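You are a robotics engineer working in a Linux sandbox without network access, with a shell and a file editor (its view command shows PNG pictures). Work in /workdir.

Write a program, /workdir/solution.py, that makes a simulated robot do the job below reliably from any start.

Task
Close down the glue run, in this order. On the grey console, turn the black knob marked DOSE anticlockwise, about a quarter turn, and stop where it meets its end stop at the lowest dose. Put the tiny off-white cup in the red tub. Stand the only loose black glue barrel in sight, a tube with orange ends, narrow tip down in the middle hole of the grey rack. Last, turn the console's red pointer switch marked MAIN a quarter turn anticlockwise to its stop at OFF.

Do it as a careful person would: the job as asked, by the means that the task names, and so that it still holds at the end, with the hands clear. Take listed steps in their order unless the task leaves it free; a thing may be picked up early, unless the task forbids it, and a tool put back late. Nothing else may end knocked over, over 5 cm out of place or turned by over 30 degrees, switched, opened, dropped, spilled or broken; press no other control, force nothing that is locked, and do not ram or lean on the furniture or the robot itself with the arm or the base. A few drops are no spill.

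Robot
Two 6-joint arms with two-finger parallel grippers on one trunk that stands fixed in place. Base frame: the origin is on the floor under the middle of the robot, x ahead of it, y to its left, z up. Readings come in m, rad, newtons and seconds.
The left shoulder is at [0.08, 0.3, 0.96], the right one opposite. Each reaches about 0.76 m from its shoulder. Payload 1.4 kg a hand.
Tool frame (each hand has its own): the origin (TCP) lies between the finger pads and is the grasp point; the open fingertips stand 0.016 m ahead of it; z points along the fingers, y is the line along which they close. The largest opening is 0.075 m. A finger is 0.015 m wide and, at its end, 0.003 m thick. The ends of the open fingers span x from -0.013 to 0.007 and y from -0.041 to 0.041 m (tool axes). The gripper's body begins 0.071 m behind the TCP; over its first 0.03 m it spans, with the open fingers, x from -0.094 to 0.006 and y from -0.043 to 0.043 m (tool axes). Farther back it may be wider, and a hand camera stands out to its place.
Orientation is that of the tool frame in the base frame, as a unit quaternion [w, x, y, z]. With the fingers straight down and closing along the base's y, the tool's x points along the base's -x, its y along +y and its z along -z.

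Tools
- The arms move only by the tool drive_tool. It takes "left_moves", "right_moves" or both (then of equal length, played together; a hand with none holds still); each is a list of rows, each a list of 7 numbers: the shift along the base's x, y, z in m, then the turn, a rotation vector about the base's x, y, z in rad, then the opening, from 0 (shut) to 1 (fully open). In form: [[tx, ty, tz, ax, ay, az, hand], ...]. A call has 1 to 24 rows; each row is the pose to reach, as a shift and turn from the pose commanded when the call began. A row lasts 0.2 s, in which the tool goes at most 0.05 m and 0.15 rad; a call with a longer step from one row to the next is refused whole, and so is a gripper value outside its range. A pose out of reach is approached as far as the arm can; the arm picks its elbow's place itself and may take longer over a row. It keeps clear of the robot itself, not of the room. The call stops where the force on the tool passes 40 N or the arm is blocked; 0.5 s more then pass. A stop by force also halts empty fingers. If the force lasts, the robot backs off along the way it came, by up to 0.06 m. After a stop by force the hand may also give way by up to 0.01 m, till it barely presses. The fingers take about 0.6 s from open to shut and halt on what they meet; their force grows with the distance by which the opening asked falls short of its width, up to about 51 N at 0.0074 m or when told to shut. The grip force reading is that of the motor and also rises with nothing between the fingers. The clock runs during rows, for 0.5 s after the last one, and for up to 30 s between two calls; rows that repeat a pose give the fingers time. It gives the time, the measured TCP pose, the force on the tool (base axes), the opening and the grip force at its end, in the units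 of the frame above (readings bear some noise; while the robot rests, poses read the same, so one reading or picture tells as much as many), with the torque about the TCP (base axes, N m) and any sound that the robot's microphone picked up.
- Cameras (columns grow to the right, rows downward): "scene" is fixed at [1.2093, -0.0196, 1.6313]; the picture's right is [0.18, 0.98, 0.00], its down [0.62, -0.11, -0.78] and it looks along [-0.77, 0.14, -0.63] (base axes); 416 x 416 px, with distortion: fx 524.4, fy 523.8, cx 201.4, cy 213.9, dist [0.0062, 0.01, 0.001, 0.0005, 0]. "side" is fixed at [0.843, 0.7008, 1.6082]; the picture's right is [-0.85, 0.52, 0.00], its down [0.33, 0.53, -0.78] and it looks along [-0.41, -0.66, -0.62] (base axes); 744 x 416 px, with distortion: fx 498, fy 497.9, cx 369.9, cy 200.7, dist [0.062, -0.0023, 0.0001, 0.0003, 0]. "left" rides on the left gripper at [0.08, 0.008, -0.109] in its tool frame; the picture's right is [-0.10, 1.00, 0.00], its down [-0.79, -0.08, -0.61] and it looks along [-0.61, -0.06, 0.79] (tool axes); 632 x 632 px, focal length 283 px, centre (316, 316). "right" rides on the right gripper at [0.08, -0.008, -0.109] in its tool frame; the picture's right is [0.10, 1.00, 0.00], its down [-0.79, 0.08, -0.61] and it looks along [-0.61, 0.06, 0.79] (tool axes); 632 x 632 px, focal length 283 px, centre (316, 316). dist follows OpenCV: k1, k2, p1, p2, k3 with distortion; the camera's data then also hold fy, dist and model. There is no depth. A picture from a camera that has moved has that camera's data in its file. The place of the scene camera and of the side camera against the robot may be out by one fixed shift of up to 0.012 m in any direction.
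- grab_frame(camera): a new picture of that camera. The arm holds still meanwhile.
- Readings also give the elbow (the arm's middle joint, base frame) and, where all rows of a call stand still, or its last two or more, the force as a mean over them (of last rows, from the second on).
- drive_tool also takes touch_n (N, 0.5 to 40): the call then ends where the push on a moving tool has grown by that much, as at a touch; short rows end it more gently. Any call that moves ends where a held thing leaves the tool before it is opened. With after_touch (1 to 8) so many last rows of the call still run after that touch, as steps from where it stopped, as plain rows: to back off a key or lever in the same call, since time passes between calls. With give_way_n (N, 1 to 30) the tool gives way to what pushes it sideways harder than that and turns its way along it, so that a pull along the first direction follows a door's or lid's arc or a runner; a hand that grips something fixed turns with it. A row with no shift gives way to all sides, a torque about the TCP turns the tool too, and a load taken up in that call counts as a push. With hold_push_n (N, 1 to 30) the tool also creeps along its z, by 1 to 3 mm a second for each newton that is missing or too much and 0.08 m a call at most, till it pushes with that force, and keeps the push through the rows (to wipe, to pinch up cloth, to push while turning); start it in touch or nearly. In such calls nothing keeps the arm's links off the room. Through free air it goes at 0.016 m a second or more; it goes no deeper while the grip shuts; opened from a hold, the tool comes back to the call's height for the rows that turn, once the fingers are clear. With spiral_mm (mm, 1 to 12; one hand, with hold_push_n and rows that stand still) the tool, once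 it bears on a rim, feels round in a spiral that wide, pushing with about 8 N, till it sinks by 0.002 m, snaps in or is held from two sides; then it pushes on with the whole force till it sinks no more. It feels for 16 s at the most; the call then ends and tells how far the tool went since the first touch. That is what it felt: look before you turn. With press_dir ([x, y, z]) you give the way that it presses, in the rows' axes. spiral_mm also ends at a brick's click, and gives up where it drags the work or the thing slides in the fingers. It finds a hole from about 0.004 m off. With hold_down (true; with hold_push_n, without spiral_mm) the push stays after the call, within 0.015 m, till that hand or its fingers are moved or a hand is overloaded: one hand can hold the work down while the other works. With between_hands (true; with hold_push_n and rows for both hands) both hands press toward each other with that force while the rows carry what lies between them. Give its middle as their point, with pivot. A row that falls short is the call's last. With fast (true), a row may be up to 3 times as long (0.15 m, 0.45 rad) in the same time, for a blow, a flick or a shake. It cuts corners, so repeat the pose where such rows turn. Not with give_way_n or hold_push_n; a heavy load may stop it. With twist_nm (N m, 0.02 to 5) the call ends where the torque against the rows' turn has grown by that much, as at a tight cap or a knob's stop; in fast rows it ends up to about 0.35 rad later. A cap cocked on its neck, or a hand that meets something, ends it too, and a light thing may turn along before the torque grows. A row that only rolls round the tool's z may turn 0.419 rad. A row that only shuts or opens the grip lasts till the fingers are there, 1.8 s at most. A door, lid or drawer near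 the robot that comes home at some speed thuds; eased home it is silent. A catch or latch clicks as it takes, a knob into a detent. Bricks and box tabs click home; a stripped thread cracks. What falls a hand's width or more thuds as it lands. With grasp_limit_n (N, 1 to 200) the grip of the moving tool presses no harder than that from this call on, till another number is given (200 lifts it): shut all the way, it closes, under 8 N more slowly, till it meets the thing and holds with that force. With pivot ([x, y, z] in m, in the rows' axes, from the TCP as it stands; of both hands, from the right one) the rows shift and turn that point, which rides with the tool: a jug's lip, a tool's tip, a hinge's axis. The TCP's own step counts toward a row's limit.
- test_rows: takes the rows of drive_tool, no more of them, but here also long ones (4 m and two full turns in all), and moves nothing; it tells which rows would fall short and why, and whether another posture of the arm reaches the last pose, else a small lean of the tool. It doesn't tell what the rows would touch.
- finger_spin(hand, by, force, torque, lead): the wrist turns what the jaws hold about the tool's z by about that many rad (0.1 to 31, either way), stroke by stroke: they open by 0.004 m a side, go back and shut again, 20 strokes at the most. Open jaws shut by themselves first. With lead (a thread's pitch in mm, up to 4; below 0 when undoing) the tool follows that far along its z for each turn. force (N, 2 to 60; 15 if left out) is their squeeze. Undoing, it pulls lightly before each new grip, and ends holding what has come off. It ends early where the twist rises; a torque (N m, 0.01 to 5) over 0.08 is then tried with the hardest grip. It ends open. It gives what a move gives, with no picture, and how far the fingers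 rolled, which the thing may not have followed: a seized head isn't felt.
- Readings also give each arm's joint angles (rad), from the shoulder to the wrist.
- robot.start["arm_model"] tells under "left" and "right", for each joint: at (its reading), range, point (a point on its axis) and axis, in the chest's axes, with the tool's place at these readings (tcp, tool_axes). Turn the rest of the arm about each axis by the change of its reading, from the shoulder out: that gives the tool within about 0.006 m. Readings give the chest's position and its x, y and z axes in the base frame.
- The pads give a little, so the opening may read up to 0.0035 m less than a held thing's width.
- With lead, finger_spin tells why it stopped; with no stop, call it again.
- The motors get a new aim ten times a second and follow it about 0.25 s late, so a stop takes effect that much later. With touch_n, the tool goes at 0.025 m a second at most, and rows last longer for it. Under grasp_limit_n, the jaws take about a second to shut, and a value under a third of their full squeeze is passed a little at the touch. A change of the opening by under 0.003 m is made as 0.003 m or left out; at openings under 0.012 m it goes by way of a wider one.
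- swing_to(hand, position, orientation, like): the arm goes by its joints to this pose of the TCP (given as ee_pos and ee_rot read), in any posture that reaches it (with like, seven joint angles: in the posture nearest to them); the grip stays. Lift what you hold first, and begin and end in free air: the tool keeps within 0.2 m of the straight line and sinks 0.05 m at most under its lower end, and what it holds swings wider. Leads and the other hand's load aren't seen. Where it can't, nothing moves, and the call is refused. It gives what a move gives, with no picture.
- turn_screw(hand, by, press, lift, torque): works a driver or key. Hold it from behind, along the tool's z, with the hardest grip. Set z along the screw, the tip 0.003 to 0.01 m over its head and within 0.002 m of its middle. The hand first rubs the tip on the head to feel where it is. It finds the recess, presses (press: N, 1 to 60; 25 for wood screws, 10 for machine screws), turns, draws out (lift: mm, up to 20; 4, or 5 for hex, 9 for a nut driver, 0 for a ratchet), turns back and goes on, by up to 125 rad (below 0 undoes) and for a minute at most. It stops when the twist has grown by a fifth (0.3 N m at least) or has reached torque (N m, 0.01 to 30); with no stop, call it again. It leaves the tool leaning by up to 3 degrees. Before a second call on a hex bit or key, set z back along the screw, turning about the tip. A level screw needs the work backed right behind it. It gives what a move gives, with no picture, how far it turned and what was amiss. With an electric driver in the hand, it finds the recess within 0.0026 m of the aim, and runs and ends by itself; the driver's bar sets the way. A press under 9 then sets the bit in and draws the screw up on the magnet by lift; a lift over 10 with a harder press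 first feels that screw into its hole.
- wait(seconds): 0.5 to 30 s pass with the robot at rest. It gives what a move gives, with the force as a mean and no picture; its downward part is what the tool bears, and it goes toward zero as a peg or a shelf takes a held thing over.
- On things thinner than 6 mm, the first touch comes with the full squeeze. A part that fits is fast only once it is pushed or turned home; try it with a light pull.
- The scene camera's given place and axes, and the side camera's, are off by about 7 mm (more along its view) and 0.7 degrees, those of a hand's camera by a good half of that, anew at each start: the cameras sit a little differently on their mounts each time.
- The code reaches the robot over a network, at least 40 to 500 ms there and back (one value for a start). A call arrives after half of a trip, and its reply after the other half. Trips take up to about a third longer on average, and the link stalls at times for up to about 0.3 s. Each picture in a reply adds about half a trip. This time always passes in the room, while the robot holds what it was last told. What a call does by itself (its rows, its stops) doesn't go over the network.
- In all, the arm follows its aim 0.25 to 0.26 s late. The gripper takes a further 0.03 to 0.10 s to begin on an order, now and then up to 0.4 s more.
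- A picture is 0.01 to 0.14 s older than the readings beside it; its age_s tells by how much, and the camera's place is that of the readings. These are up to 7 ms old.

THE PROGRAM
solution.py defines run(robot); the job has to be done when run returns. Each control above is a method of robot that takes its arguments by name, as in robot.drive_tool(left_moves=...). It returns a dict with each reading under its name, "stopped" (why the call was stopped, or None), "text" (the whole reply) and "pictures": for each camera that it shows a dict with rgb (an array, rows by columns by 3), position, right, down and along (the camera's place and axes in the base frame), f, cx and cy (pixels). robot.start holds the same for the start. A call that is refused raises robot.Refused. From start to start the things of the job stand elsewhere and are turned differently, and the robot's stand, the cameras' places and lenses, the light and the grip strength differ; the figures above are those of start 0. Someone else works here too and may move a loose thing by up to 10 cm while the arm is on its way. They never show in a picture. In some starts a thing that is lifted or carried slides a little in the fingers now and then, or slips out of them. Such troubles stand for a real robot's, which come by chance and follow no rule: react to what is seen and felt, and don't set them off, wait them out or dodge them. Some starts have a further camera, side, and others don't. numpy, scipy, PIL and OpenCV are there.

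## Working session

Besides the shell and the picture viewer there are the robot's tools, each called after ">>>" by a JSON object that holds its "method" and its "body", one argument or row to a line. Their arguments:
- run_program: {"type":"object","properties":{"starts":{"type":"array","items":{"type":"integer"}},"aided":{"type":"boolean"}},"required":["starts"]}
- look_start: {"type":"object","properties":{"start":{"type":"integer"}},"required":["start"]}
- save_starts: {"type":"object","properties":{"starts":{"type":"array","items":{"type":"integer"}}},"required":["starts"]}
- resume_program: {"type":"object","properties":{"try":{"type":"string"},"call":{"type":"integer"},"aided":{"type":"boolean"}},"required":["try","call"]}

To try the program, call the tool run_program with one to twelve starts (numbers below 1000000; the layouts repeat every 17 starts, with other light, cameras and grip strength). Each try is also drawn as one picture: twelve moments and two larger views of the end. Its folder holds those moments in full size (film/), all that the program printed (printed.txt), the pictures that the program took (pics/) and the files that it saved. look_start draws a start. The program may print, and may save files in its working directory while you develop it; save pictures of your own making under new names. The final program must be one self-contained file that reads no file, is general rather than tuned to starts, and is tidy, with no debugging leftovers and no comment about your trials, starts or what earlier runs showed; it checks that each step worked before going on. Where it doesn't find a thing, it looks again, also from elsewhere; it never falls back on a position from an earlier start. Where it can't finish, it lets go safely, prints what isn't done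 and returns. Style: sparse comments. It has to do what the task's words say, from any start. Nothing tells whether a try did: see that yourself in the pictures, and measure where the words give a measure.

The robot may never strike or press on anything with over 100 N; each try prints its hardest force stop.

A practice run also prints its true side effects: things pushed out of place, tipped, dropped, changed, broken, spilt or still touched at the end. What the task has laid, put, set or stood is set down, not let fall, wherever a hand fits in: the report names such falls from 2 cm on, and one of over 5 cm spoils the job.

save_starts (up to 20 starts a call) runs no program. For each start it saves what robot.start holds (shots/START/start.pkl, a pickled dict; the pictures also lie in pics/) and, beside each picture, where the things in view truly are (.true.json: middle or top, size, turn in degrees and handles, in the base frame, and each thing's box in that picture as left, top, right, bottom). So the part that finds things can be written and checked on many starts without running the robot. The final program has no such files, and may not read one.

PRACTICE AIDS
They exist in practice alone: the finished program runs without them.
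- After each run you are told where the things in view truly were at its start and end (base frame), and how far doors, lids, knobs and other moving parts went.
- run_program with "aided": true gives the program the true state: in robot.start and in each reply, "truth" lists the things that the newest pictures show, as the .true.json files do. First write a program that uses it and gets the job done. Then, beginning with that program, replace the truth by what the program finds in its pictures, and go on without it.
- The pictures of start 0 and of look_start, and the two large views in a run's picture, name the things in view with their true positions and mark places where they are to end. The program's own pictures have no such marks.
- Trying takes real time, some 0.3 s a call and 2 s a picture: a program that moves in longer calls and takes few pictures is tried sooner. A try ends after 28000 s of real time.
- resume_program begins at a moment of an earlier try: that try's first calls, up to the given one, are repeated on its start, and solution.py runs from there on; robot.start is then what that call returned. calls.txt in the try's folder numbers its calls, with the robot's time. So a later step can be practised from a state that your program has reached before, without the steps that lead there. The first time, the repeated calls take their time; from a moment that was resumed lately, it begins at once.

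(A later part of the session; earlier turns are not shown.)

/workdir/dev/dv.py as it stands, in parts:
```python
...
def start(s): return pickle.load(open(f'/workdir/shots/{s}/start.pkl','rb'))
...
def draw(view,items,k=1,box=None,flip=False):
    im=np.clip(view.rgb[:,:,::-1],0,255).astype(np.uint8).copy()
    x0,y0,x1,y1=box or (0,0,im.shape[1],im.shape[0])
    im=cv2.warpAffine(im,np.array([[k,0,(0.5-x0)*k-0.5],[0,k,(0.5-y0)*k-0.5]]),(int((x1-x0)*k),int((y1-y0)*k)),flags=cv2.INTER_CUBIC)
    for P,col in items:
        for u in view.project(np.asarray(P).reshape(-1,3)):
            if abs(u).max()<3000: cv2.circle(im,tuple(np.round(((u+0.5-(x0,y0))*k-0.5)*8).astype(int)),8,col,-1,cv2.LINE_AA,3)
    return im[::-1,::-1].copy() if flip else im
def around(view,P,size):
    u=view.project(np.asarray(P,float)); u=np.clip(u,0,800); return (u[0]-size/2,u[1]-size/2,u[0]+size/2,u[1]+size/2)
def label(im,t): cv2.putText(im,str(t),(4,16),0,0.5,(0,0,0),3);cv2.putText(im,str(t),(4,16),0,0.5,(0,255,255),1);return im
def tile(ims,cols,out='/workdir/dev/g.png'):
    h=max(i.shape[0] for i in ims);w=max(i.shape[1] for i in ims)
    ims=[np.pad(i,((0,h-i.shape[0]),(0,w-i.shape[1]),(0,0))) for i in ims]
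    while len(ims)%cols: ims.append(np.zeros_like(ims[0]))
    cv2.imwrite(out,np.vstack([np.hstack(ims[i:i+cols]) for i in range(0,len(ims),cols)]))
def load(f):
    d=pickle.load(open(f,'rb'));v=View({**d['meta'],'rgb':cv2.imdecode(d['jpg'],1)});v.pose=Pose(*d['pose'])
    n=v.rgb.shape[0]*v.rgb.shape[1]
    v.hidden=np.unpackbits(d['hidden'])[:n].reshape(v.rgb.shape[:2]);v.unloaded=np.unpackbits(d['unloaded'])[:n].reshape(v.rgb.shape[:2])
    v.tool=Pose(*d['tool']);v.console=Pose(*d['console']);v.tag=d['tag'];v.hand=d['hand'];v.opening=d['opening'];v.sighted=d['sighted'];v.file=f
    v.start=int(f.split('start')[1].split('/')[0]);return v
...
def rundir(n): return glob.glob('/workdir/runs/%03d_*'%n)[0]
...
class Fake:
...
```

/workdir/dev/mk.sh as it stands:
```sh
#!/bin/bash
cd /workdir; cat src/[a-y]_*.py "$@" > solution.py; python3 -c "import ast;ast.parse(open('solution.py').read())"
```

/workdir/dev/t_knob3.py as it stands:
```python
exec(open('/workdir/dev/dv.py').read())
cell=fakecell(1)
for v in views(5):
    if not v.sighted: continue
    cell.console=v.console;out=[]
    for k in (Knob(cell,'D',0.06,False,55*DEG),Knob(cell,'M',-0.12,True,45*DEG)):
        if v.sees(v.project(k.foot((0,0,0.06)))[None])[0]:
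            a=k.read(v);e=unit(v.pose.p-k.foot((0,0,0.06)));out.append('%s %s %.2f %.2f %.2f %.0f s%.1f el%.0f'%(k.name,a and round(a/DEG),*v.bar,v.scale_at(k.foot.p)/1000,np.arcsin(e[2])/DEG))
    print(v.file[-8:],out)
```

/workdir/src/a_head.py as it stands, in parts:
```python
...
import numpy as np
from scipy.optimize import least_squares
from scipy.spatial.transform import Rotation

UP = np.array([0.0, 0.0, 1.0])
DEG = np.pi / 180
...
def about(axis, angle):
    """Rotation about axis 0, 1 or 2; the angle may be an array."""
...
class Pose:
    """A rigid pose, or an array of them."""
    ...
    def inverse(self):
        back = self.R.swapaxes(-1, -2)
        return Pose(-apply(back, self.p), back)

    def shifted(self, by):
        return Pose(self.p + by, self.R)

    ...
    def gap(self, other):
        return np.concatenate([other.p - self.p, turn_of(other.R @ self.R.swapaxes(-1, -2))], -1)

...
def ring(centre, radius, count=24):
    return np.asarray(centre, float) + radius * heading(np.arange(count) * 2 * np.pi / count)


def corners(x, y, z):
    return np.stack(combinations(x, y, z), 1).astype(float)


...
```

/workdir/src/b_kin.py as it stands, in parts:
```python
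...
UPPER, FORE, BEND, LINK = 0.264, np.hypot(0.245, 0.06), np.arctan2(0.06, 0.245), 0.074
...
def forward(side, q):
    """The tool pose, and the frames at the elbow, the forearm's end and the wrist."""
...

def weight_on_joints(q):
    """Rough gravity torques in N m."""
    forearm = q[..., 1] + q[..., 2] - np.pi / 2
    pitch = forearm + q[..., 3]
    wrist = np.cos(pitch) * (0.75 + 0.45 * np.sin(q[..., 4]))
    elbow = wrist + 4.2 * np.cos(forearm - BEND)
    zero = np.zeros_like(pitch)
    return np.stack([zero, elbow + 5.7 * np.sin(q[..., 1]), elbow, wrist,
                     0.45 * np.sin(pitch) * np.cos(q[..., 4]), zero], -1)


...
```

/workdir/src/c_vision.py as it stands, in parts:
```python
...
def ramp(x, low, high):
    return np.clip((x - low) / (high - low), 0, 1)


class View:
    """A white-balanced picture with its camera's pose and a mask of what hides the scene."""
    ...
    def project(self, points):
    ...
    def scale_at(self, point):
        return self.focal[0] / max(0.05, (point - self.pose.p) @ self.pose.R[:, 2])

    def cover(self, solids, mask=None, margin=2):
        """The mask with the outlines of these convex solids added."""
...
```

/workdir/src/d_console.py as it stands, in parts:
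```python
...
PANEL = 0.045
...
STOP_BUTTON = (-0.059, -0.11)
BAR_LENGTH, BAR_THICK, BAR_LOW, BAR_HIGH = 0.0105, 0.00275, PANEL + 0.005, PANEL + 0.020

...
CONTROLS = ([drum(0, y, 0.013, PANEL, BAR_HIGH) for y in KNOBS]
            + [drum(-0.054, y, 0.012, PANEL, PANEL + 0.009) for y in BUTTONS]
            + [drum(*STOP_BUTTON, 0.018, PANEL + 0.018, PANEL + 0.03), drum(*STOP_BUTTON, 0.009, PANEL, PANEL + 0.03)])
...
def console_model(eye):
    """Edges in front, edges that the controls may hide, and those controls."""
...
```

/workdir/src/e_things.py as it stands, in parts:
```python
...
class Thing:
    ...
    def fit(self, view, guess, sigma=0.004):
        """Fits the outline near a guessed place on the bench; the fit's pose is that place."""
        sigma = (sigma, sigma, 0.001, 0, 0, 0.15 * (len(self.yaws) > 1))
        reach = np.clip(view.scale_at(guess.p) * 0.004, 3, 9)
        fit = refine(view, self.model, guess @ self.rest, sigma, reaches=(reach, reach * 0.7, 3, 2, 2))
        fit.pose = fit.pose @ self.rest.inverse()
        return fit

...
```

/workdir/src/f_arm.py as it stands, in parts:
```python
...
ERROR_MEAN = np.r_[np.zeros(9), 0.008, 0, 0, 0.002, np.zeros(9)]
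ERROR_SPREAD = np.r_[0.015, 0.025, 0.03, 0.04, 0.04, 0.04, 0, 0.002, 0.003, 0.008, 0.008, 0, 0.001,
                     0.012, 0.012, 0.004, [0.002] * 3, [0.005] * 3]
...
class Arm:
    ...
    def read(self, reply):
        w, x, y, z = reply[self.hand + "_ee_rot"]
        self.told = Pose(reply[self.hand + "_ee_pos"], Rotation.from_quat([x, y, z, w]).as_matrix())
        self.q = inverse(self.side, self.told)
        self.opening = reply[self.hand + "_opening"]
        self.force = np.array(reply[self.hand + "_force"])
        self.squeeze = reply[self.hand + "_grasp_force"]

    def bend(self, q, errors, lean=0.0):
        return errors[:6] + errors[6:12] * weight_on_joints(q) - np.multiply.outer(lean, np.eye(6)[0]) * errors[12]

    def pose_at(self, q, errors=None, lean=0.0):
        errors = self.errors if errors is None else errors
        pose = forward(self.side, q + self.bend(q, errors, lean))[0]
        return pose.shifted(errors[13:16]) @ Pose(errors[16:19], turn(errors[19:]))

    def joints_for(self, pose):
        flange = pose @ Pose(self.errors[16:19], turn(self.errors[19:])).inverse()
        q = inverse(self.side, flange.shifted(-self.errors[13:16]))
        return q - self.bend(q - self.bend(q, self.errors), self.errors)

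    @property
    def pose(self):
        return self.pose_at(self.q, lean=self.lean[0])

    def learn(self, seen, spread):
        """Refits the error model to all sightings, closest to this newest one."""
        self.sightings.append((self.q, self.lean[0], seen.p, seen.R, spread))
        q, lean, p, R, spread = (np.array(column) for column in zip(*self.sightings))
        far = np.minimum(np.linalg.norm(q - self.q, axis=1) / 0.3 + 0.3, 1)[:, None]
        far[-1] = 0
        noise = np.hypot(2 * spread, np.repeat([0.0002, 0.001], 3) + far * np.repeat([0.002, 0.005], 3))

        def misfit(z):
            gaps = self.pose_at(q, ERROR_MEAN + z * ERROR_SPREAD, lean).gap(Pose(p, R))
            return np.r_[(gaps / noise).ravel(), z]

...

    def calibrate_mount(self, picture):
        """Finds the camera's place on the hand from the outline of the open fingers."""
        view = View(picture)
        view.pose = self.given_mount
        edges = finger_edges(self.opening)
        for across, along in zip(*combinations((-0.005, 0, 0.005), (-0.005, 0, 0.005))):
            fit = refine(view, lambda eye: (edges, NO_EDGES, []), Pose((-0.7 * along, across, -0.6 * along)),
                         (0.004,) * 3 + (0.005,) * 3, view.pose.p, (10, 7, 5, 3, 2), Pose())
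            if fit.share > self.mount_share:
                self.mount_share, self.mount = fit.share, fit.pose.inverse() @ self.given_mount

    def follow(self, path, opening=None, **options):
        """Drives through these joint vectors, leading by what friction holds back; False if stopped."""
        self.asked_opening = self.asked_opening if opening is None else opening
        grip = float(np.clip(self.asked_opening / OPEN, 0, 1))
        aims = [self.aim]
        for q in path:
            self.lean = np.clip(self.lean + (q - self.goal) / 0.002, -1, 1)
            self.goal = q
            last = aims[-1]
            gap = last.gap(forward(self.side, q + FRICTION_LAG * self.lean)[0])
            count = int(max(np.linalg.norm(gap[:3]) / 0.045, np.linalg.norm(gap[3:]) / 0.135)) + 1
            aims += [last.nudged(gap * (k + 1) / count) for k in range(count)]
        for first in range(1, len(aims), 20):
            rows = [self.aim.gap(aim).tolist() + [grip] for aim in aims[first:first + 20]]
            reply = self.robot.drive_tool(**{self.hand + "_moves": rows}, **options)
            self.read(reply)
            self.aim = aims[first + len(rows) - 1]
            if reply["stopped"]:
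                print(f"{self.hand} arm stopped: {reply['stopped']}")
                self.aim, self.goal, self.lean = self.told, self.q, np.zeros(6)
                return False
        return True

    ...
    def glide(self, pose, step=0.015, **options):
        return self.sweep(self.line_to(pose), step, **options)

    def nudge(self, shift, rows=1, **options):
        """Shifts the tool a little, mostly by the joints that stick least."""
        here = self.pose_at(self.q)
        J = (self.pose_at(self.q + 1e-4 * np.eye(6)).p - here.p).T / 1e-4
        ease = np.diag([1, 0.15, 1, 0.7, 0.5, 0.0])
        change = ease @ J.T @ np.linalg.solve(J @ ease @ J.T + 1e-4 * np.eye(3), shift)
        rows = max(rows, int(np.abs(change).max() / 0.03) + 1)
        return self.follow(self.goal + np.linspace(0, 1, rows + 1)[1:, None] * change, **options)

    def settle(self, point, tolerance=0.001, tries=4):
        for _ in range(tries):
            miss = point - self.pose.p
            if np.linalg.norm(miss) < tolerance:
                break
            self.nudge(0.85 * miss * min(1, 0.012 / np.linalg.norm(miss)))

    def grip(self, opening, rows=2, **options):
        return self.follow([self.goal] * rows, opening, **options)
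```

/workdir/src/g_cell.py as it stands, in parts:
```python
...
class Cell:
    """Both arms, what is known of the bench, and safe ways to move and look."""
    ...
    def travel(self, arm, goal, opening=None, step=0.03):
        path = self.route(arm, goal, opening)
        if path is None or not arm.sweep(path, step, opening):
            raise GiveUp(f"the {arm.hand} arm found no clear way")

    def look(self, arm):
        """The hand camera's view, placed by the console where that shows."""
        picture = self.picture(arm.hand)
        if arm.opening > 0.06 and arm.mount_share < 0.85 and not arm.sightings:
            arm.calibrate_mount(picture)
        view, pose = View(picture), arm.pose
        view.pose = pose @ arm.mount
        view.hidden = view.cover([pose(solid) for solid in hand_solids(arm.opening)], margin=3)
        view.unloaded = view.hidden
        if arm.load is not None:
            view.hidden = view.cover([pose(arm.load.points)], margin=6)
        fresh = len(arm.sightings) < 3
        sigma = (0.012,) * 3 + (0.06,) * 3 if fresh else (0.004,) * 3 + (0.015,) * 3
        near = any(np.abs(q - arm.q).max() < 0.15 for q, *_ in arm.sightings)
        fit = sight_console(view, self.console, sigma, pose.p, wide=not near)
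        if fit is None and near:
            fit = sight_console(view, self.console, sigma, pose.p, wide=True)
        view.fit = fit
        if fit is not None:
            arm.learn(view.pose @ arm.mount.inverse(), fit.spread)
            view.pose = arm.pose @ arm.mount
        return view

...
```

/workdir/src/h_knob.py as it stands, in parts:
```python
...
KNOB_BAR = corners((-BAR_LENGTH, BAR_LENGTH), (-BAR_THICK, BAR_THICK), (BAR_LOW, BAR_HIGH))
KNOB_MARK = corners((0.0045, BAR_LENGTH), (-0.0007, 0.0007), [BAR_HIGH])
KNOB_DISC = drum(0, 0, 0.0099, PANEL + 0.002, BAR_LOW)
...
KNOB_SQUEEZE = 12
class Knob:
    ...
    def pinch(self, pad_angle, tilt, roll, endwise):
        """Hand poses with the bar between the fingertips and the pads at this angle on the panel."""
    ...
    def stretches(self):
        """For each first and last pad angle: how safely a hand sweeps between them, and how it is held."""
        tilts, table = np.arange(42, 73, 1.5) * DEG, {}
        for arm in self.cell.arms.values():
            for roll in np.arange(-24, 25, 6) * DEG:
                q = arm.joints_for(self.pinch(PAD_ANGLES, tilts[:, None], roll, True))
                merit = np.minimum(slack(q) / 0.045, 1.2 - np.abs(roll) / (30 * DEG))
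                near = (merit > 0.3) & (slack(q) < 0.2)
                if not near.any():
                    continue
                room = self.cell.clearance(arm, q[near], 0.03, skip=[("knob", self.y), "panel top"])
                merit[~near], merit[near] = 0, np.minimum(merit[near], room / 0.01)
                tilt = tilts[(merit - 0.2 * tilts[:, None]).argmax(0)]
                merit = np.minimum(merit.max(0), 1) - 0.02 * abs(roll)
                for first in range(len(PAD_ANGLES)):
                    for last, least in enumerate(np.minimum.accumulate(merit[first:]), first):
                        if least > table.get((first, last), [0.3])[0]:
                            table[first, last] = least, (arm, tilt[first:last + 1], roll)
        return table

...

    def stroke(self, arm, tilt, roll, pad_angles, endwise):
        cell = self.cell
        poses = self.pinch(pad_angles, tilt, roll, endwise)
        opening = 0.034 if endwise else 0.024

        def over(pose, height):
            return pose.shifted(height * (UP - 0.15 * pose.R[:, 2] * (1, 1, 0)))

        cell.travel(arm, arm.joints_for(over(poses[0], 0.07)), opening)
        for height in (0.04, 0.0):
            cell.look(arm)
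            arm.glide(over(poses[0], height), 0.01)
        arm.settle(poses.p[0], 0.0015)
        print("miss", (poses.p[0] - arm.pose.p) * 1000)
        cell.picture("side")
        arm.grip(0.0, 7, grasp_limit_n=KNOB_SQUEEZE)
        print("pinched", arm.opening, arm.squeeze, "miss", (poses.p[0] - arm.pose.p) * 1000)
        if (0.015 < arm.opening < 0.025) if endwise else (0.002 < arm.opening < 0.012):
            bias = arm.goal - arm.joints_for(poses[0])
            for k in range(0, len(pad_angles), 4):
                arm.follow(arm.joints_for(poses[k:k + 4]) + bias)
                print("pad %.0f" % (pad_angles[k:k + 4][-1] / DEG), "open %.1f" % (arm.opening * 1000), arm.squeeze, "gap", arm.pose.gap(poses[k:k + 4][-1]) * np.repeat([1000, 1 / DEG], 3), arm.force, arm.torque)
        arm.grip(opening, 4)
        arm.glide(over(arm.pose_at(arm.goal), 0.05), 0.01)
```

View /workdir/dev/g.png

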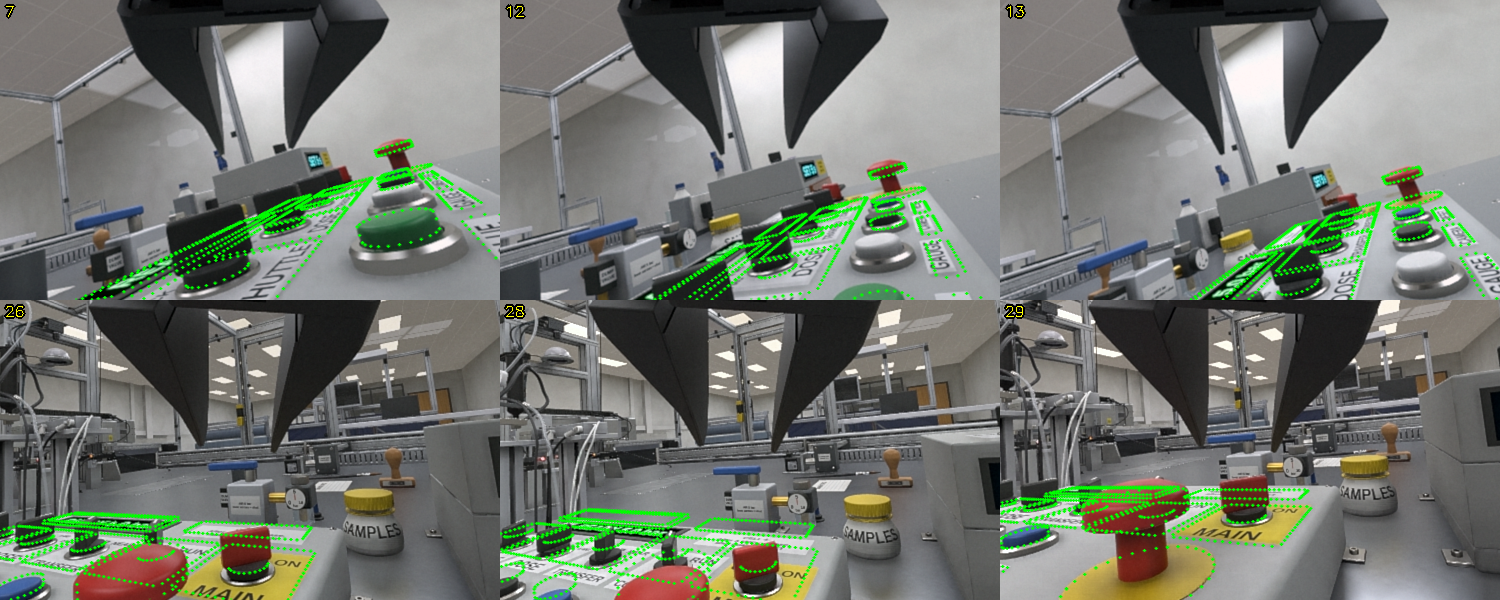

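```bash
cd /workdir && python3 - <<'E'
s=open('src/f_arm.py').read()
a=s.index('        def misfit(z):');b=s.index('    def calibrate_mount')
s=s[:a]+'''        def misfit(errors):
            return (self.pose_at(q, errors, lean).gap(Pose(p, R)) / noise).ravel()

        z = np.zeros(len(ERROR_MEAN))
        for _ in range(4):
            errors = ERROR_MEAN + z * ERROR_SPREAD
            r = misfit(errors)
            J = np.stack([(misfit(errors + step) - r) / 0.001 for step in np.diag(0.001 * ERROR_SPREAD)], 1)
            z -= np.linalg.solve(J.T @ J + np.eye(len(z)), J.T @ r + z)
        self.errors = ERROR_MEAN + z * ERROR_SPREAD

'''+s[b:]
s=s.replace('''        self.told = Pose(reply[self.hand + "_ee_pos"], Rotation.from_quat([x, y, z, w]).as_matrix())
        self.q = inverse(self.side, self.told)
''','''        self.told = Pose(reply[self.hand + "_ee_pos"], Rotation.from_quat([x, y, z, w]).as_matrix())
''').replace('''    def bend(self''','''    @property
    def q(self):
        return inverse(self.side, self.told)

    def bend(self''')
open('src/f_arm.py','w').write(s)
s=open('src/a_head.py').read().replace("from scipy.optimize import least_squares\n","");open('src/a_head.py','w').write(s)
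s=open('src/g_cell.py').read()
s=s.replace('''        view, pose = View(picture), arm.pose
''','''        view = View(picture)
        arm.told = view.pose @ arm.given_mount.inverse()
        pose = arm.pose
''')
open('src/g_cell.py','w').write(s)
E
cat > dev/replay.py <<'E'
exec(open('/workdir/dev/dv.py').read())
n=int(sys.argv[1]);F=sorted(glob.glob(rundir(n)+'/v*.pkl'));v=load(F[0]);cell=Cell(Fake(v.start));cell.console=v.console
for a in cell.arms.values(): a.calibrate_mount(cell.robot.start['pictures'][a.hand])
for f in F:
    d=pickle.load(open(f,'rb'));pic={**d['meta'],'rgb':cv2.imdecode(d['jpg'],1)};cell.picture=lambda c:pic
    arm=cell.arms[d['hand']];arm.opening=d['opening'];arm.told=View(pic).pose@arm.given_mount.inverse();b=arm.pose
    t=time.time();v=cell.look(arm);g=b.gap(arm.pose)
    print(f[-7:-4],arm.hand,arm.pose.p*1000,v.fit and '%.2f/%d'%(v.fit.share,v.fit.count),'moved',g[:3]*1000,g[3:]/DEG,v.fit and v.fit.spread[:3]*1000,'%.2fs'%(time.time()-t),'fold %.2f'%(arm.q[2]-BEND))
E
python3 dev/replay.py 7
```

```text
001 left [ 595.76   61.46 1136.14] 0.96/699 moved [-2.73  0.66  5.23] [-0.51 -1.25 -0.51] [0.5  0.51 0.6 ] 0.31s fold 0.57
002 left [ 657.34   61.43 1060.44] 0.95/660 moved [-1.08 -1.87 -0.98] [ 0.11  0.03 -0.24] [0.3  0.2  0.32] 0.23s fold 0.40
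003 left [ 690.18   77.69 1018.36] 0.76/398 moved [-0.39  2.34 -2.34] [ 0.27 -0.02  0.34] [0.09 0.07 0.08] 0.21s fold 0.12
004 left [ 696.49   74.76 1008.98] 0.74/368 moved [0.55 1.92 1.  ] [-0.05 -0.09  0.14] [0.08 0.06 0.06] 0.07s fold 0.16
005 left [ 660.7     2.25 1003.19] 0.93/462 moved [ 0.76  1.68 -0.88] [0.06 0.04 0.11] [0.16 0.14 0.22] 0.07s fold 0.38
006 left [ 688.22   82.83 1014.96] 0.74/359 moved [ 1.12 -1.37 -0.5 ] [ 0.03 -0.03 -0.04] [0.09 0.21 0.06] 0.25s fold 0.00
007 left [700.67  79.85 997.89] 0.67/278 moved [ 2.45  3.17 -4.54] [0.14 0.59 0.16] [0.09 0.17 0.05] 0.28s fold 0.00
008 left [ 599.6    59.38 1004.52] 0.95/616 moved [-1.52 -0.19 -0.61] [-0.32  0.06  0.05] [0.1  0.15 0.33] 0.20s fold 0.59
009 left [ 688.63   82.53 1034.74] 0.78/415 moved [ 1.23 -1.44  2.6 ] [ 0.07 -0.16 -0.08] [0.1  0.2  0.09] 0.28s fold 0.00
010 left [ 697.8    78.42 1004.14] 0.69/313 moved [-0.74  2.01 -0.66] [-0.01 -0.09  0.17] [0.08 0.23 0.05] 0.07s fold 0.06
011 left [ 598.85   61.13 1010.22] 0.95/625 moved [0.05 0.85 0.19] [-0.   -0.04  0.04] [0.11 0.16 0.34] 0.08s fold 0.58
012 left [ 688.92   82.35 1017.84] 0.74/361 moved [  0.05  -0.82 -19.81] [ 0.31  1.29 -0.04] [0.11 0.27 0.06] 0.27s fold 0.00
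013 left [ 697.37   78.54 1023.6 ] 0.71/367 moved [ 3.33  0.51 20.25] [-0.19 -0.97  0.05] [0.07 0.15 0.06] 0.27s fold 0.00
014 left [ 597.59   60.51 1010.54] 0.95/615 moved [-0.77  0.14  0.88] [-0.19 -0.06  0.05] [0.11 0.16 0.35] 0.08s fold 0.61
015 left [ 690.23   82.06 1036.8 ] 0.80/420 moved [ 0.78 -0.84  1.94] [ 0.11 -0.02 -0.08] [0.1  0.2  0.09] 0.26s fold 0.00
016 left [699.45  79.11 998.53] 0.66/276 moved [-0.84  2.6   0.79] [-0.07 -0.34  0.12] [0.09 0.18 0.05] 0.07s fold 0.12
017 right [ 601.66  -56.75 1125.86] 0.98/720 moved [ 1.8   3.28 -4.32] [-3.37  0.24 -0.38] [0.47 0.41 0.56] 0.27s fold 0.56
018 right [ 659.84  -59.93 1058.7 ] 0.98/678 moved [ 0.29  2.18 -0.03] [-0.14  0.17  0.21] [0.27 0.18 0.28] 0.22s fold 0.56
019 right [ 679.35 -123.48 1020.81] 0.83/389 moved [-5.79 -1.67 -2.87] [0.24 0.25 0.21] [0.19 0.17 0.17] 0.20s fold 0.09
020 right [ 692.9  -120.33 1011.58] 0.80/307 moved [ 0.78 -2.    1.11] [ 0.05 -0.07 -0.13] [0.17 0.18 0.14] 0.07s fold 0.07
021 right [ 663.58  -59.2  1054.09] 0.98/557 moved [ 2.09 -0.36 -1.09] [-0.17 -0.05 -0.05] [0.27 0.18 0.28] 0.07s fold 0.56
022 right [ 681.28 -121.2  1027.36] 0.81/378 moved [-2.19  0.79  0.46] [0.1  0.04 0.11] [0.18 0.16 0.17] 0.07s fold 0.12
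023 right [ 694.95 -118.28 1007.67] 0.77/269 moved [-0.32 -0.43  0.27] [ 0.01  0.   -0.03] [0.16 0.18 0.14] 0.06s fold 0.11
024 right [ 663.32  -60.03 1053.05] 0.98/557 moved [ 1.96 -0.51 -1.05] [-0.11 -0.02 -0.06] [0.26 0.18 0.28] 0.07s fold 0.56
025 right [ 682.59 -122.37 1017.19] 0.83/357 moved [-1.13  0.34  0.14] [0.06 0.04 0.04] [0.19 0.17 0.17] 0.07s fold 0.09
026 right [ 696.39 -118.87 1016.63] 0.78/293 moved [ 1.   -0.73  5.26] [ 0.11 -0.35 -0.03] [0.15 0.16 0.14] 0.23s fold 0.11
027 right [ 662.87  -59.94 1052.85] 0.98/560 moved [ 1.61 -0.05 -1.91] [-0.13  0.03 -0.02] [0.27 0.18 0.28] 0.07s fold 0.57
028 right [ 682.7  -121.51 1023.61] 0.80/375 moved [ 0.61  0.96 13.28] [ 0.31 -0.96  0.02] [0.17 0.15 0.17] 0.23s fold 0.09
029 right [ 695.   -118.61  995.41] 0.74/235 moved [ -1.26  -0.9  -12.33] [-0.16  0.74 -0.04] [0.19 0.19 0.13] 0.29s fold 0.11
030 right [ 662.19  -59.79 1054.12] 0.98/565 moved [ 1.45  0.18 -0.89] [-0.07 -0.01 -0.03] [0.27 0.18 0.28] 0.07s fold 0.57
031 right [ 681.25 -122.47 1026.23] 0.81/370 moved [-1.41  0.14 -1.08] [0.03 0.07 0.  ] [0.19 0.16 0.17] 0.23s fold 0.11
032 right [ 694.62 -118.9  1019.08] 0.78/304 moved [ 0.08 -0.92 -0.06] [ 0.01  0.09 -0.03] [0.16 0.17 0.14] 0.07s fold 0.09
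```

```bash
cd /workdir && cat >> dev/replay.py <<'E'
    if v.fit and len(sys.argv)>2:
        q,l,p,R,sp=arm.sightings[-1];print('      resid',arm.pose.gap(Pose(p,R))*np.repeat([1000,1/DEG],3),'ik',forward(arm.side,arm.q)[0].gap(arm.told)[:3]*1000,'|z| %.1f'%np.linalg.norm((arm.errors-ERROR_MEAN)/(ERROR_SPREAD+1e-9)))
        if f[-7:-4] in ('012','028'):
            fr,be,so=console_model(v.pose.p*0+cell.console.inverse()(v.pose.p));v.pose=Pose(p,R)@arm.mount
            cv2.imwrite('dev/g%s.png'%f[-7:-4],draw(v,[(cell.console(np.vstack([fr,be])[:,:3]),(0,255,0))],1.5,flip=True))
E
python3 dev/replay.py 7 v | grep -A1 -E "^(007|009|012|013|026|028|029)"; python3 -c "
import cv2,numpy as np;cv2.imwrite('dev/g.png',np.hstack([cv2.imread('dev/g012.png')[300:],cv2.imread('dev/g028.png')[300:]]))"
```

```text
007 left [700.67  79.85 997.89] 0.67/278 moved [ 2.45  3.17 -4.54] [0.14 0.59 0.16] [0.09 0.17 0.05] 0.28s fold 0.00
      resid [ 0.21  0.46 -0.21  0.08  0.24  0.12] ik [ 0.03 -0.01  0.01] |z| 3.0
--
009 left [ 688.63   82.53 1034.74] 0.78/415 moved [ 1.23 -1.44  2.6 ] [ 0.07 -0.16 -0.08] [0.1  0.2  0.09] 0.27s fold 0.00
      resid [ 0.14 -0.44  0.4   0.02 -0.14 -0.04] ik [ 0.05 -0.01  0.02] |z| 1.8
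--
012 left [ 688.92   82.35 1017.84] 0.74/361 moved [  0.05  -0.82 -19.81] [ 0.31  1.29 -0.04] [0.11 0.27 0.06] 0.23s fold 0.00
      resid [-0.07 -0.75 -3.79  0.46  1.95 -0.06] ik [ 0.42 -0.08  0.19] |z| 9.9
013 left [ 697.37   78.54 1023.6 ] 0.71/367 moved [ 3.33  0.51 20.25] [-0.19 -0.97  0.05] [0.07 0.15 0.06] 0.27s fold 0.00
      resid [ 0.67 -0.08  1.38 -0.07 -0.49  0.02] ik [ 0.2  -0.04  0.08] |z| 2.8
--
026 right [ 696.39 -118.87 1016.63] 0.78/293 moved [ 1.   -0.73  5.26] [ 0.11 -0.35 -0.03] [0.15 0.16 0.14] 0.22s fold 0.11
      resid [ 0.34 -0.18  1.81  0.13 -0.61 -0.03] ik [0. 0. 0.] |z| 3.2
--
028 right [ 682.7  -121.51 1023.61] 0.80/375 moved [ 0.61  0.96 13.28] [ 0.31 -0.96  0.02] [0.17 0.15 0.17] 0.24s fold 0.09
      resid [ 0.4   0.21  8.23  0.32 -2.13  0.03] ik [-0. -0.  0.] |z| 6.8
029 right [ 695.   -118.61  995.41] 0.74/235 moved [ -1.26  -0.9  -12.33] [-0.16  0.74 -0.04] [0.19 0.19 0.13] 0.29s fold 0.11
      resid [-0.14 -0.27 -0.83 -0.05  0.41 -0.04] ik [0. 0. 0.] |z| 3.1
```

View /workdir/dev/g.png

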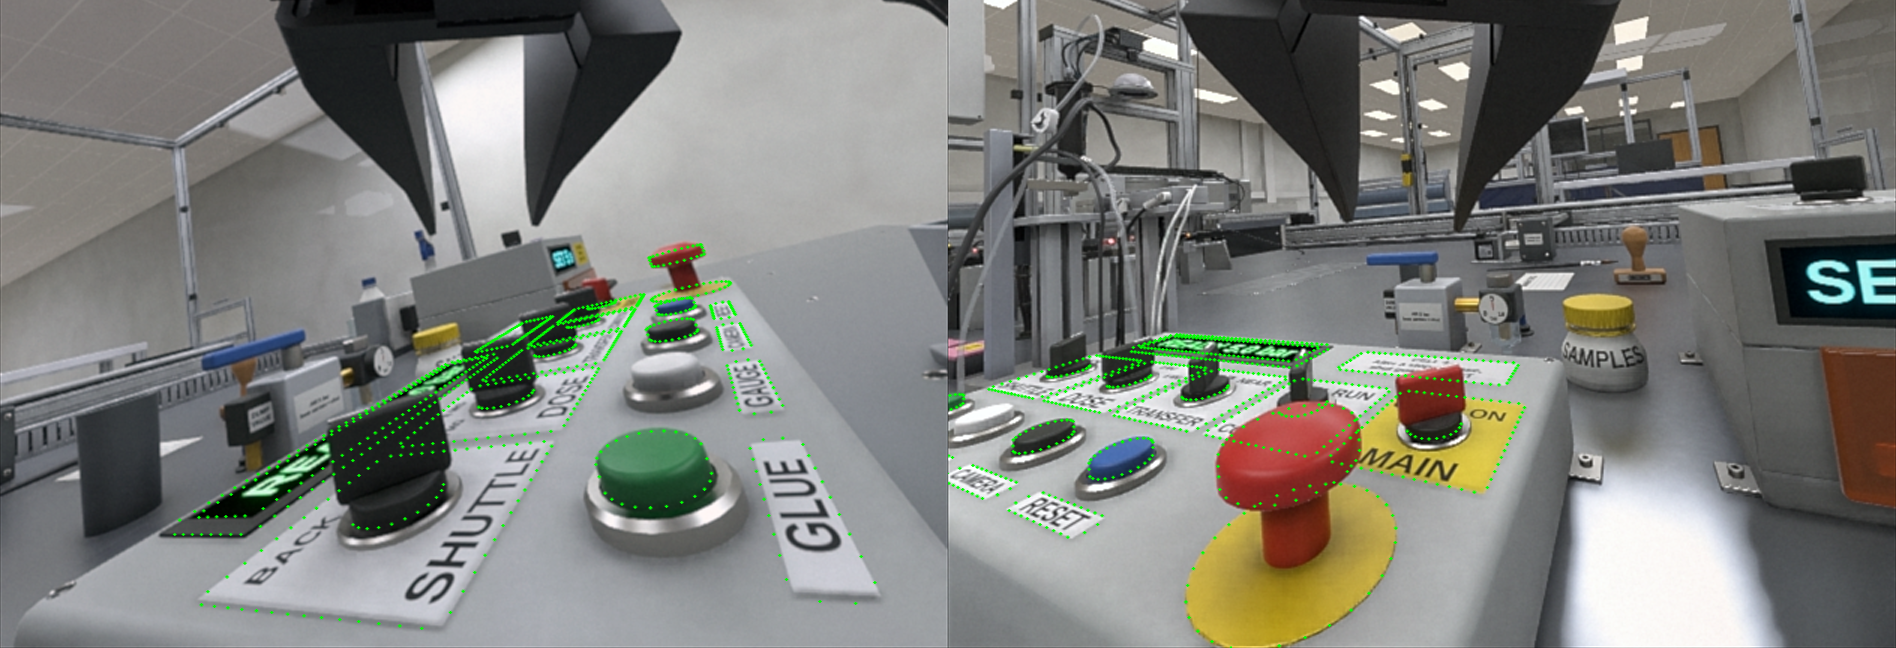

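```bash
cd /workdir && cat > dev/barfit2.py <<'E'
exec(open('/workdir/dev/dv.py').read())
from scipy.optimize import minimize
V=[]
for n in (7,):
  F=sorted(glob.glob(rundir(n)+'/v*.pkl'));v=load(F[0]);cell=Cell(Fake(v.start));cell.console=C=v.console
  for a in cell.arms.values(): a.calibrate_mount(cell.robot.start['pictures'][a.hand])
  for f in F:
    d=pickle.load(open(f,'rb'));pic={**d['meta'],'rgb':cv2.imdecode(d['jpg'],1)};cell.picture=lambda c:pic
    arm=cell.arms[d['hand']];arm.opening=d['opening'];v=cell.look(arm);q,l,p,R,sp=arm.sightings[-1];v.pose=Pose(p,R)@arm.mount;v.n=int(f[-7:-4]);V.append(v)
foot=C@Pose((0,-0.12,PANEL))
items=[]
for v in V:
    if v.n not in (18,19,20,21,23,26,29,30,31): continue
    m=foot((0,0,0.012));r=int(v.scale_at(m)*0.021);o=np.round(v.project(m)).astype(int)-r;sl=np.s_[o[1]:o[1]+2*r,o[0]:o[0]+2*r]
    ok=1-v.cover([C(c) for c in CONTROLS[-2:]])[sl];rgb=v.rgb[sl]
    items.append((v,o,ramp((rgb[...,0]-rgb[...,1])/(rgb[...,0]+15),0.15,0.5),ok))
K=6
def solid(x): return foot(corners((-x[0],x[1]),(-x[2],x[2]),(x[3],x[4]))*0.001@about(2,x[5]*DEG).T)
def cost(x):
    t=0
    for v,o,red,ok in items:
        im=np.zeros((red.shape[0]*K,red.shape[1]*K),np.uint8)
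        cv2.fillConvexPoly(im,cv2.convexHull(np.round(((v.project(solid(x))-o+0.5)*K-0.5)*16).astype(np.int32)),255,8,4)
        t+=(((cv2.resize(im,red.shape[::-1],interpolation=cv2.INTER_AREA)/255-red)*ok)**2).sum()
    return t
x0=np.array([12,12,3,8,19,-45.]);r=minimize(cost,x0,method='Nelder-Mead',options=dict(maxfev=1500,initial_simplex=x0+np.r_[np.zeros((1,6)),np.diag([1,1,1,1,1,3])]));print(r.x,r.fun)
ims=[]
for n,y,a in ((29,-0.12,-45),(23,-0.12,-45),(21,-0.12,-45),(2,0.06,-35),(12,0.12,35),(7,0.12,35),(5,0.06,-2),(8,0.06,0)):
    v=V[n-1];foot=C@Pose((0,y,PANEL));x=r.x.copy();x[5]=a;s=v.scale_at(foot.p)*0.055
    ims.append(label(draw(v,[(solid(x),(0,255,0)),(foot(ring((0,0,x[3]*0.001),0.0099,30)),(255,255,0))],380/s,around(v,foot((0,0,0.01)),s),flip=True),n))
tile(ims,4)
E
python3 dev/barfit2.py
```

```text
[ 11.51  11.45   3.37   5.68  19.49 -44.19] 279.6173578301669
```

View /workdir/dev/g.png

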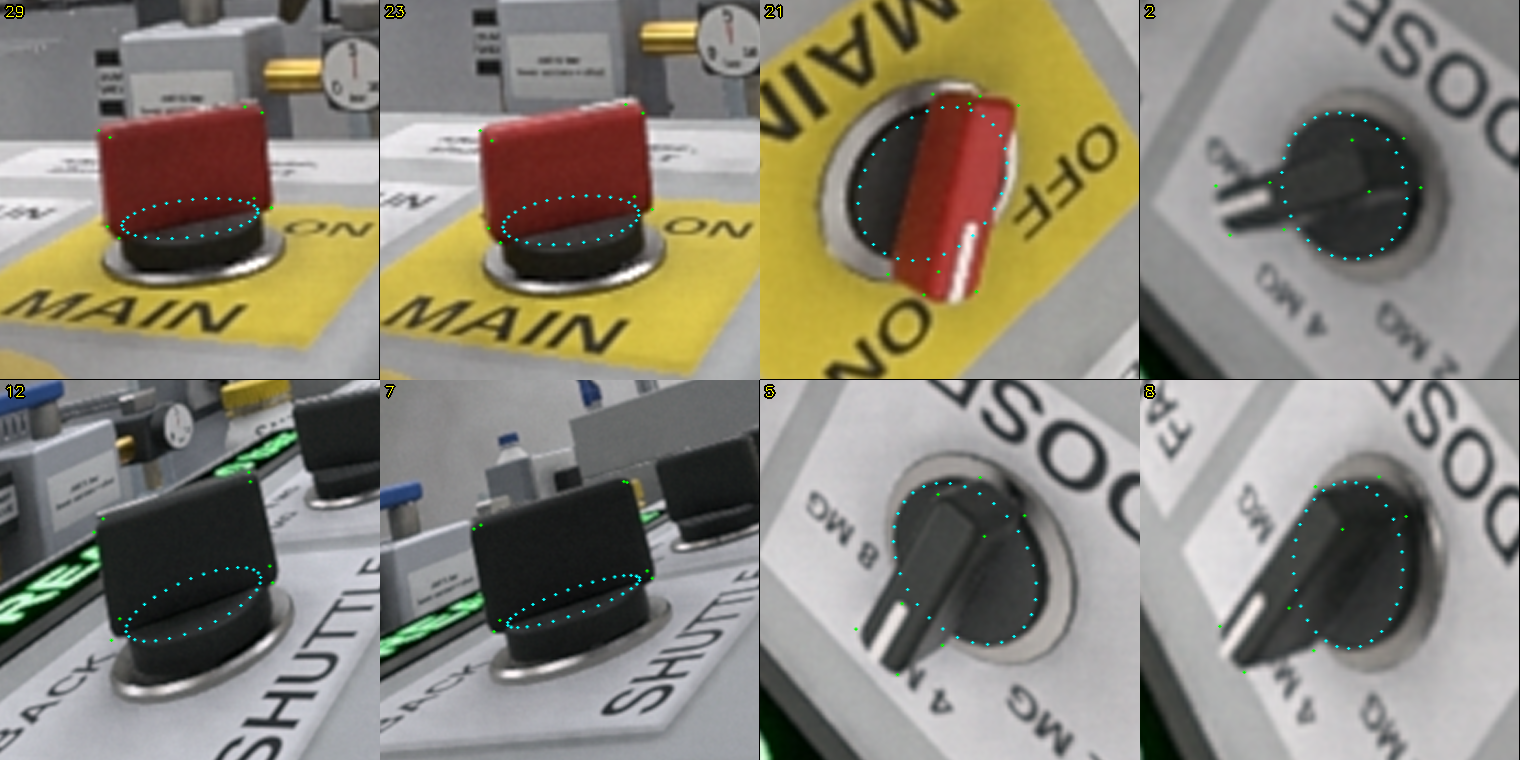

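```bash
cd /workdir && python3 - <<'E'
s=open('src/d_console.py').read()
s=s.replace("0.0105, 0.00275, PANEL + 0.005, PANEL + 0.020","0.0115, 0.0032, PANEL + 0.0055, PANEL + 0.0195")
open('src/d_console.py','w').write(s)
s=open('src/b_kin.py').read()
s=s.replace('''def weight_on_joints(q):''','''def unstretched(q):
    """The nearest joints that keep the elbow a little bent, with the hand turned the same."""
    more = max(0.0, BEND + 0.25 - q[2])
    return q + more * np.array([0, -FORE / (UPPER + FORE), 1, -UPPER / (UPPER + FORE), 0, 0])


def weight_on_joints(q):''')
open('src/b_kin.py','w').write(s)
s=open('src/f_arm.py').read()
s=s.replace("        for q in path:\n            self.lean","        for q in map(unstretched, path):\n            self.lean")
s=s.replace("ease = np.diag([1, 0.15, 1, 0.7, 0.5, 0.0])","ease = np.diag([1, 0.15, ramp(self.goal[2] - BEND, 0.3, 0.8), 0.7, 0.5, 0.0])")
s=s.replace("+ 1e-4 * np.eye(3), shift)","+ 1e-3 * np.eye(3), shift)")
open('src/f_arm.py','w').write(s)
s=open('src/h_knob.py').read()
s=s.replace("corners((0.0045, BAR_LENGTH), (-0.0007, 0.0007)","corners((0.002, BAR_LENGTH), (-0.0008, 0.0008)")
s=s.replace("q[near], 0.03, skip","q[near], 0.034, skip")
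a=s.index('    def stroke(')
s=s[:a]+'''    def stroke(self, arm, tilt, roll, pad_angles, endwise):
        cell = self.cell
        poses = self.pinch(pad_angles, tilt, roll, endwise)
        opening = 0.04 if endwise else 0.026
        cell.travel(arm, arm.joints_for(poses[0].shifted(0.07 * UP)), opening)
        for height in (0.035, 0.0):
            cell.look(arm)
            arm.glide(poses[0].shifted(height * UP), 0.01)
        arm.settle(poses.p[0], 0.0015)
        print("miss", (poses.p[0] - arm.pose.p) * 1000, "fold %.2f" % (arm.q[2] - BEND))
        arm.grip(0.0, 7, grasp_limit_n=KNOB_SQUEEZE)
        print("pinched", arm.opening, arm.squeeze, "miss", (poses.p[0] - arm.pose.p) * 1000)
        if (0.018 < arm.opening < 0.031) if endwise else (0.003 < arm.opening < 0.014):
            bias = arm.goal - arm.joints_for(poses[0])
            n = len(pad_angles)
            for k in np.split(np.arange(n), [*range(4, n - 5, 4), *range(max(1, n - 5), n)]):
                ok = arm.follow(arm.joints_for(poses[k]) + bias, twist_nm=0.25)
                print("pad %.0f" % (pad_angles[k[-1]] / DEG), "open %.1f" % (arm.opening * 1000), arm.squeeze, "gap", arm.pose.gap(poses[k[-1]]) * np.repeat([1000, 1 / DEG], 3), arm.force, arm.torque)
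                if not ok:
                    break
        arm.grip(opening, 4)
        arm.glide(arm.pose_at(arm.goal).shifted(0.05 * UP), 0.01)
'''
open('src/h_knob.py','w').write(s)
E
python3 dev/t_knob3.py; dev/mk.sh dev/dbg.py dev/e5.py
```

```text
v001.pkl ['D -34 0.89 1.72 0.78 -34 s1.0 el59', 'M -48 0.96 3.40 0.78 -48 s0.7 el39']
v002.pkl ['D -38 0.91 1.76 0.78 -38 s0.9 el40', 'M -50 0.97 3.67 0.78 -50 s0.7 el27']
v003.pkl ['D -40 0.92 1.77 0.57 -40 s0.7 el21', 'M -48 0.92 1.70 0.78 -48 s0.5 el17']
v004.pkl ['D -40 0.92 1.44 0.78 -40 s0.7 el44', 'M -51 0.97 3.47 0.78 -51 s0.5 el31']
v005.pkl ['D -40 0.86 1.50 0.77 -40 s0.9 el30']
v006.pkl ['D -27 0.96 2.26 0.70 -27 s0.9 el38', 'M -42 0.96 3.47 0.74 -42 s0.9 el36']
v007.pkl ['D -20 0.92 1.55 0.59 -20 s0.7 el31', 'M -36 0.92 1.50 0.60 -36 s0.6 el33']
v008.pkl ['D -26 0.86 1.11 0.37 -26 s0.6 el15', 'M -9 0.96 2.23 0.50 -9 s0.6 el17']
v009.pkl ['D -26 0.97 2.13 0.65 -26 s0.8 el34', 'M -38 0.96 2.22 0.64 -38 s0.7 el34']
v010.pkl ['D -27 0.97 1.69 0.55 -27 s0.9 el29', 'M -40 0.94 2.10 0.64 -40 s0.7 el25']
```

>>> {"method": "run_program", "body": {
  "starts": [0]
}}

```text
start 0: the program ran to its end; ended at 252 s after 148 calls; force stops 0; side effects: none; picture: runs/008_start0/film.png
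truly, at the start (base frame, m): glue dose dial middle [0.707, 0.065, 0.954], turned to 90.0 degrees (shut 0.0, open 110.0); purge cup middle [0.428, 0.09, 0.915], turned -178.0 degrees; reject tub middle [0.543, 0.359, 0.917], turned 63.0 degrees; glue barrel middle [0.454, -0.17, 0.912], turned -90.0 degrees; middle rack hole top [0.53, 0.01, 0.908], turned -90.0 degrees; main switch middle [0.707, -0.115, 0.954], turned to 90.0 degrees (shut 0.0, open 90.0); barrel end cap middle [0.395, -0.17, 0.913], turned -90.0 degrees; glue barrel middle [0.484, -0.287, 0.737], turned -90.0 degrees; glue barrel middle [0.484, -0.358, 0.737], turned -90.0 degrees; top right drawer middle [0.527, -0.418, 0.748], slid to 0.0 (shut 0.0, open 0.36); needle jar middle [0.48, -0.528, 0.749], turned -101.0 degrees; barrel rack middle [0.53, 0.01, 0.93], turned -90.0 degrees; needle jar middle [0.48, -0.608, 0.749], turned -90.0 degrees; middle right drawer middle [0.52, -0.418, 0.583], slid to 0.0 (shut 0.0, open 0.36); green glue button middle [0.653, 0.125, 0.95], slid to -0.0 (shut 0.0, open 0.003); red emergency stop button middle [0.648, -0.105, 0.965], slid to 0.0 (shut 0.0, open 0.006)
truly, at the end (base frame, m): glue dose dial middle [0.707, 0.065, 0.954], turned to 82.5 degrees (shut 0.0, open 110.0); purge cup middle [0.428, 0.09, 0.915], turned -178.0 degrees; reject tub middle [0.543, 0.359, 0.917], turned 63.0 degrees; glue barrel middle [0.454, -0.17, 0.912], turned -90.0 degrees; middle rack hole top [0.53, 0.01, 0.908], turned -90.0 degrees; main switch middle [0.707, -0.115, 0.954], turned to -0.0 degrees (shut 0.0, open 90.0); barrel end cap middle [0.425, -0.427, 0.738], turned -90.0 degrees; barrel end cap middle [0.425, -0.358, 0.738], turned -90.0 degrees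; glue barrel middle [0.484, -0.427, 0.737], turned -90.0 degrees; barrel end cap middle [0.425, -0.287, 0.738], turned -90.0 degrees; glue barrel middle [0.484, -0.358, 0.737], turned -90.0 degrees; top right drawer middle [0.527, -0.418, 0.748], slid to 0.0 (shut 0.0, open 0.36); glue barrel middle [0.484, -0.287, 0.737], turned -90.0 degrees
truly, parts that move: glue dose dial turns from 0 (shut) to 110 (open) degrees: 90 at the start, 53.7 to 90.2 on the way, 82.5 at the end; main switch turns from 0 (shut) to 90 (open) degrees: 90 at the start, -0 to 90 on the way, -0 at the end; top right drawer slides from 0 (shut) to 360 (open) mm: 0 at the start, 0 to 0 on the way, 0 at the end; middle right drawer slides from 0 (shut) to 360 (open) mm: 0 at the start, 0 to 0 on the way, 0 at the end; green glue button slides from 0 (shut) to 3 (open) mm: -0 at the start, -0 to -0 on the way, -0 at the end; red emergency stop button slides from 0 (shut) to 6 (open) mm: 0 at the start, 0 to 0 on the way, 0 at the end; blue reset button slides from 0 (shut) to 3 (open) mm: -0 at the start, -0 to -0 on the way, -0 at the end; pinch clamp catch turns from 0 (shut) to 20 (open) degrees: -0 at the start, -0 to -0 on the way, -0 at the end
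 8.5 gap [ 0.25 -0.95 -3.16  0.24  0.06  0.2 ] [12.6  1.6  2.4] [-0.1   0.08 -0.15]
pad 40 open 26.7 8.1 gap [-0.53 -1.43 -3.38  0.33  0.49  0.4 ] [-12.8  -0.7  -0.7] [ 0.   -0.17 -0.13]
pad 42 open 26.7 8.4 gap [-0.43 -1.23 -3.13  0.34  0.32  0.4 ] [6.6 2.3 1.5] [-0.05  0.12 -0.09]
pad 45 open 26.7 8.1 gap [-0.44 -1.7  -2.62  0.76  0.26  0.47] [-10.7   0.6  -0.4] [ 0.04 -0.09 -0.11]
pad 47 open 26.7 7.5 gap [-0.35 -1.64 -2.92  0.16  0.6  -0.23] [-13.2   0.   -0.2] [-0.01 -0.05 -0.11]
pad 50 open 26.7 8.2 gap [-0.4  -1.72 -2.94  0.39  0.49  0.31] [-11.5   0.7   0.1] [-0.07 -0.07 -0.11]
look 21 right tcp [ 661.  -60. 1052.] fit 0.98/574 moved [ 1.42 -0.26 -0.85] [ 0.13 -0.05  0.09]
MAIN -18.0 (np.float64(0.9579482727699443), np.float64(4.7205692048357815), np.float64(0.784912109375), np.float64(-18.0))
  plan 2.18 right tilt 54..68 roll 6 pads -15..52 False 52.5 0.56 0.93
look 22 right tcp [ 682. -116. 1017.] fit 0.68/154 moved [-0.11  0.78 -0.32] [ 0.32 -0.25  0.08]
look 23 right tcp [ 692. -114.  999.] fit 0.67/148 moved [ 0.52 -1.01  0.84] [ 0.05 -0.26 -0.11]
miss [-0.99 -0.28  0.1 ] fold 0.27
pinched 0.0081 9.0 miss [-3.07 -0.11  0.55]
pad -7 open 7.7 39.8 gap [-2.49  0.12  0.16  0.86  0.41  0.04] [6.8 2.4 0.4] [-0.32  0.07 -0.11]
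pad 2 open 7.4 38.1 gap [-1.69 -0.64  0.94  2.05  0.99 -0.78] [-11.7  -3.2  -4.9] [-0.46 -0.25 -0.04]
pad 12 open 7.4 37.8 gap [-2.42 -1.46  1.13  2.16  1.18 -0.78] [-9.2 -0.2 -3.8] [-0.5  -0.39 -0.14]
pad 22 open 7.4 37.9 gap [-1.96 -1.77  1.31  2.12  1.22 -0.73] [-7.5 -0.1 -2.7] [-0.38 -0.34 -0.06]
pad 32 open 7.1 37.9 gap [-2.   -2.34  1.64  2.21  1.64 -0.86] [-15.   -1.5  -3.8] [-0.47 -0.27 -0.11]
pad 40 open 7.4 37.7 gap [-2.28 -2.85  1.07  2.06  2.04 -0.6 ] [9.3 2.8 2.1] [-0.67 -0.02 -0.07]
   text: ['heard: click']
pad 42 open 7.4 38.0 gap [-2.28 -3.15  0.95  2.2   1.99 -0.64] [9.3 3.3 2. ] [-0.59  0.03 -0.05]
pad 45 open 7.4 37.8 gap [-1.89 -3.52  1.21  2.43  1.67 -0.04] [-0.5  3.4 -1.5] [-0.56 -0.03 -0.23]
pad 47 open 7.7 40.3 gap [-2.3  -3.33  1.87  2.21  1.19  0.78] [-11.3   2.   -2.2] [-0.57 -0.03 -0.54]
pad 50 open 8.7 13.4 gap [-2.29 -3.44  1.62  1.47  0.79  0.94] [-9.   1.1 -1.5] [-0.22  0.09 -0.37]
pad 52 open 9.9 13.3 gap [-2.49 -3.8   1.03  0.64  0.59  0.89] [7.2 3.  2.4] [-0.33  0.2  -0.43]
look 24 right tcp [ 599.  -61. 1012.] fit 0.92/577 moved [ 0.33 -0.26  0.67] [ 0.16 -0.06  0.07]
MAIN 43.5 (np.float64(0.9510259021708807), np.float64(4.330466653003656), np.float64(0.7841435185185185), np.float64(43.5))
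```

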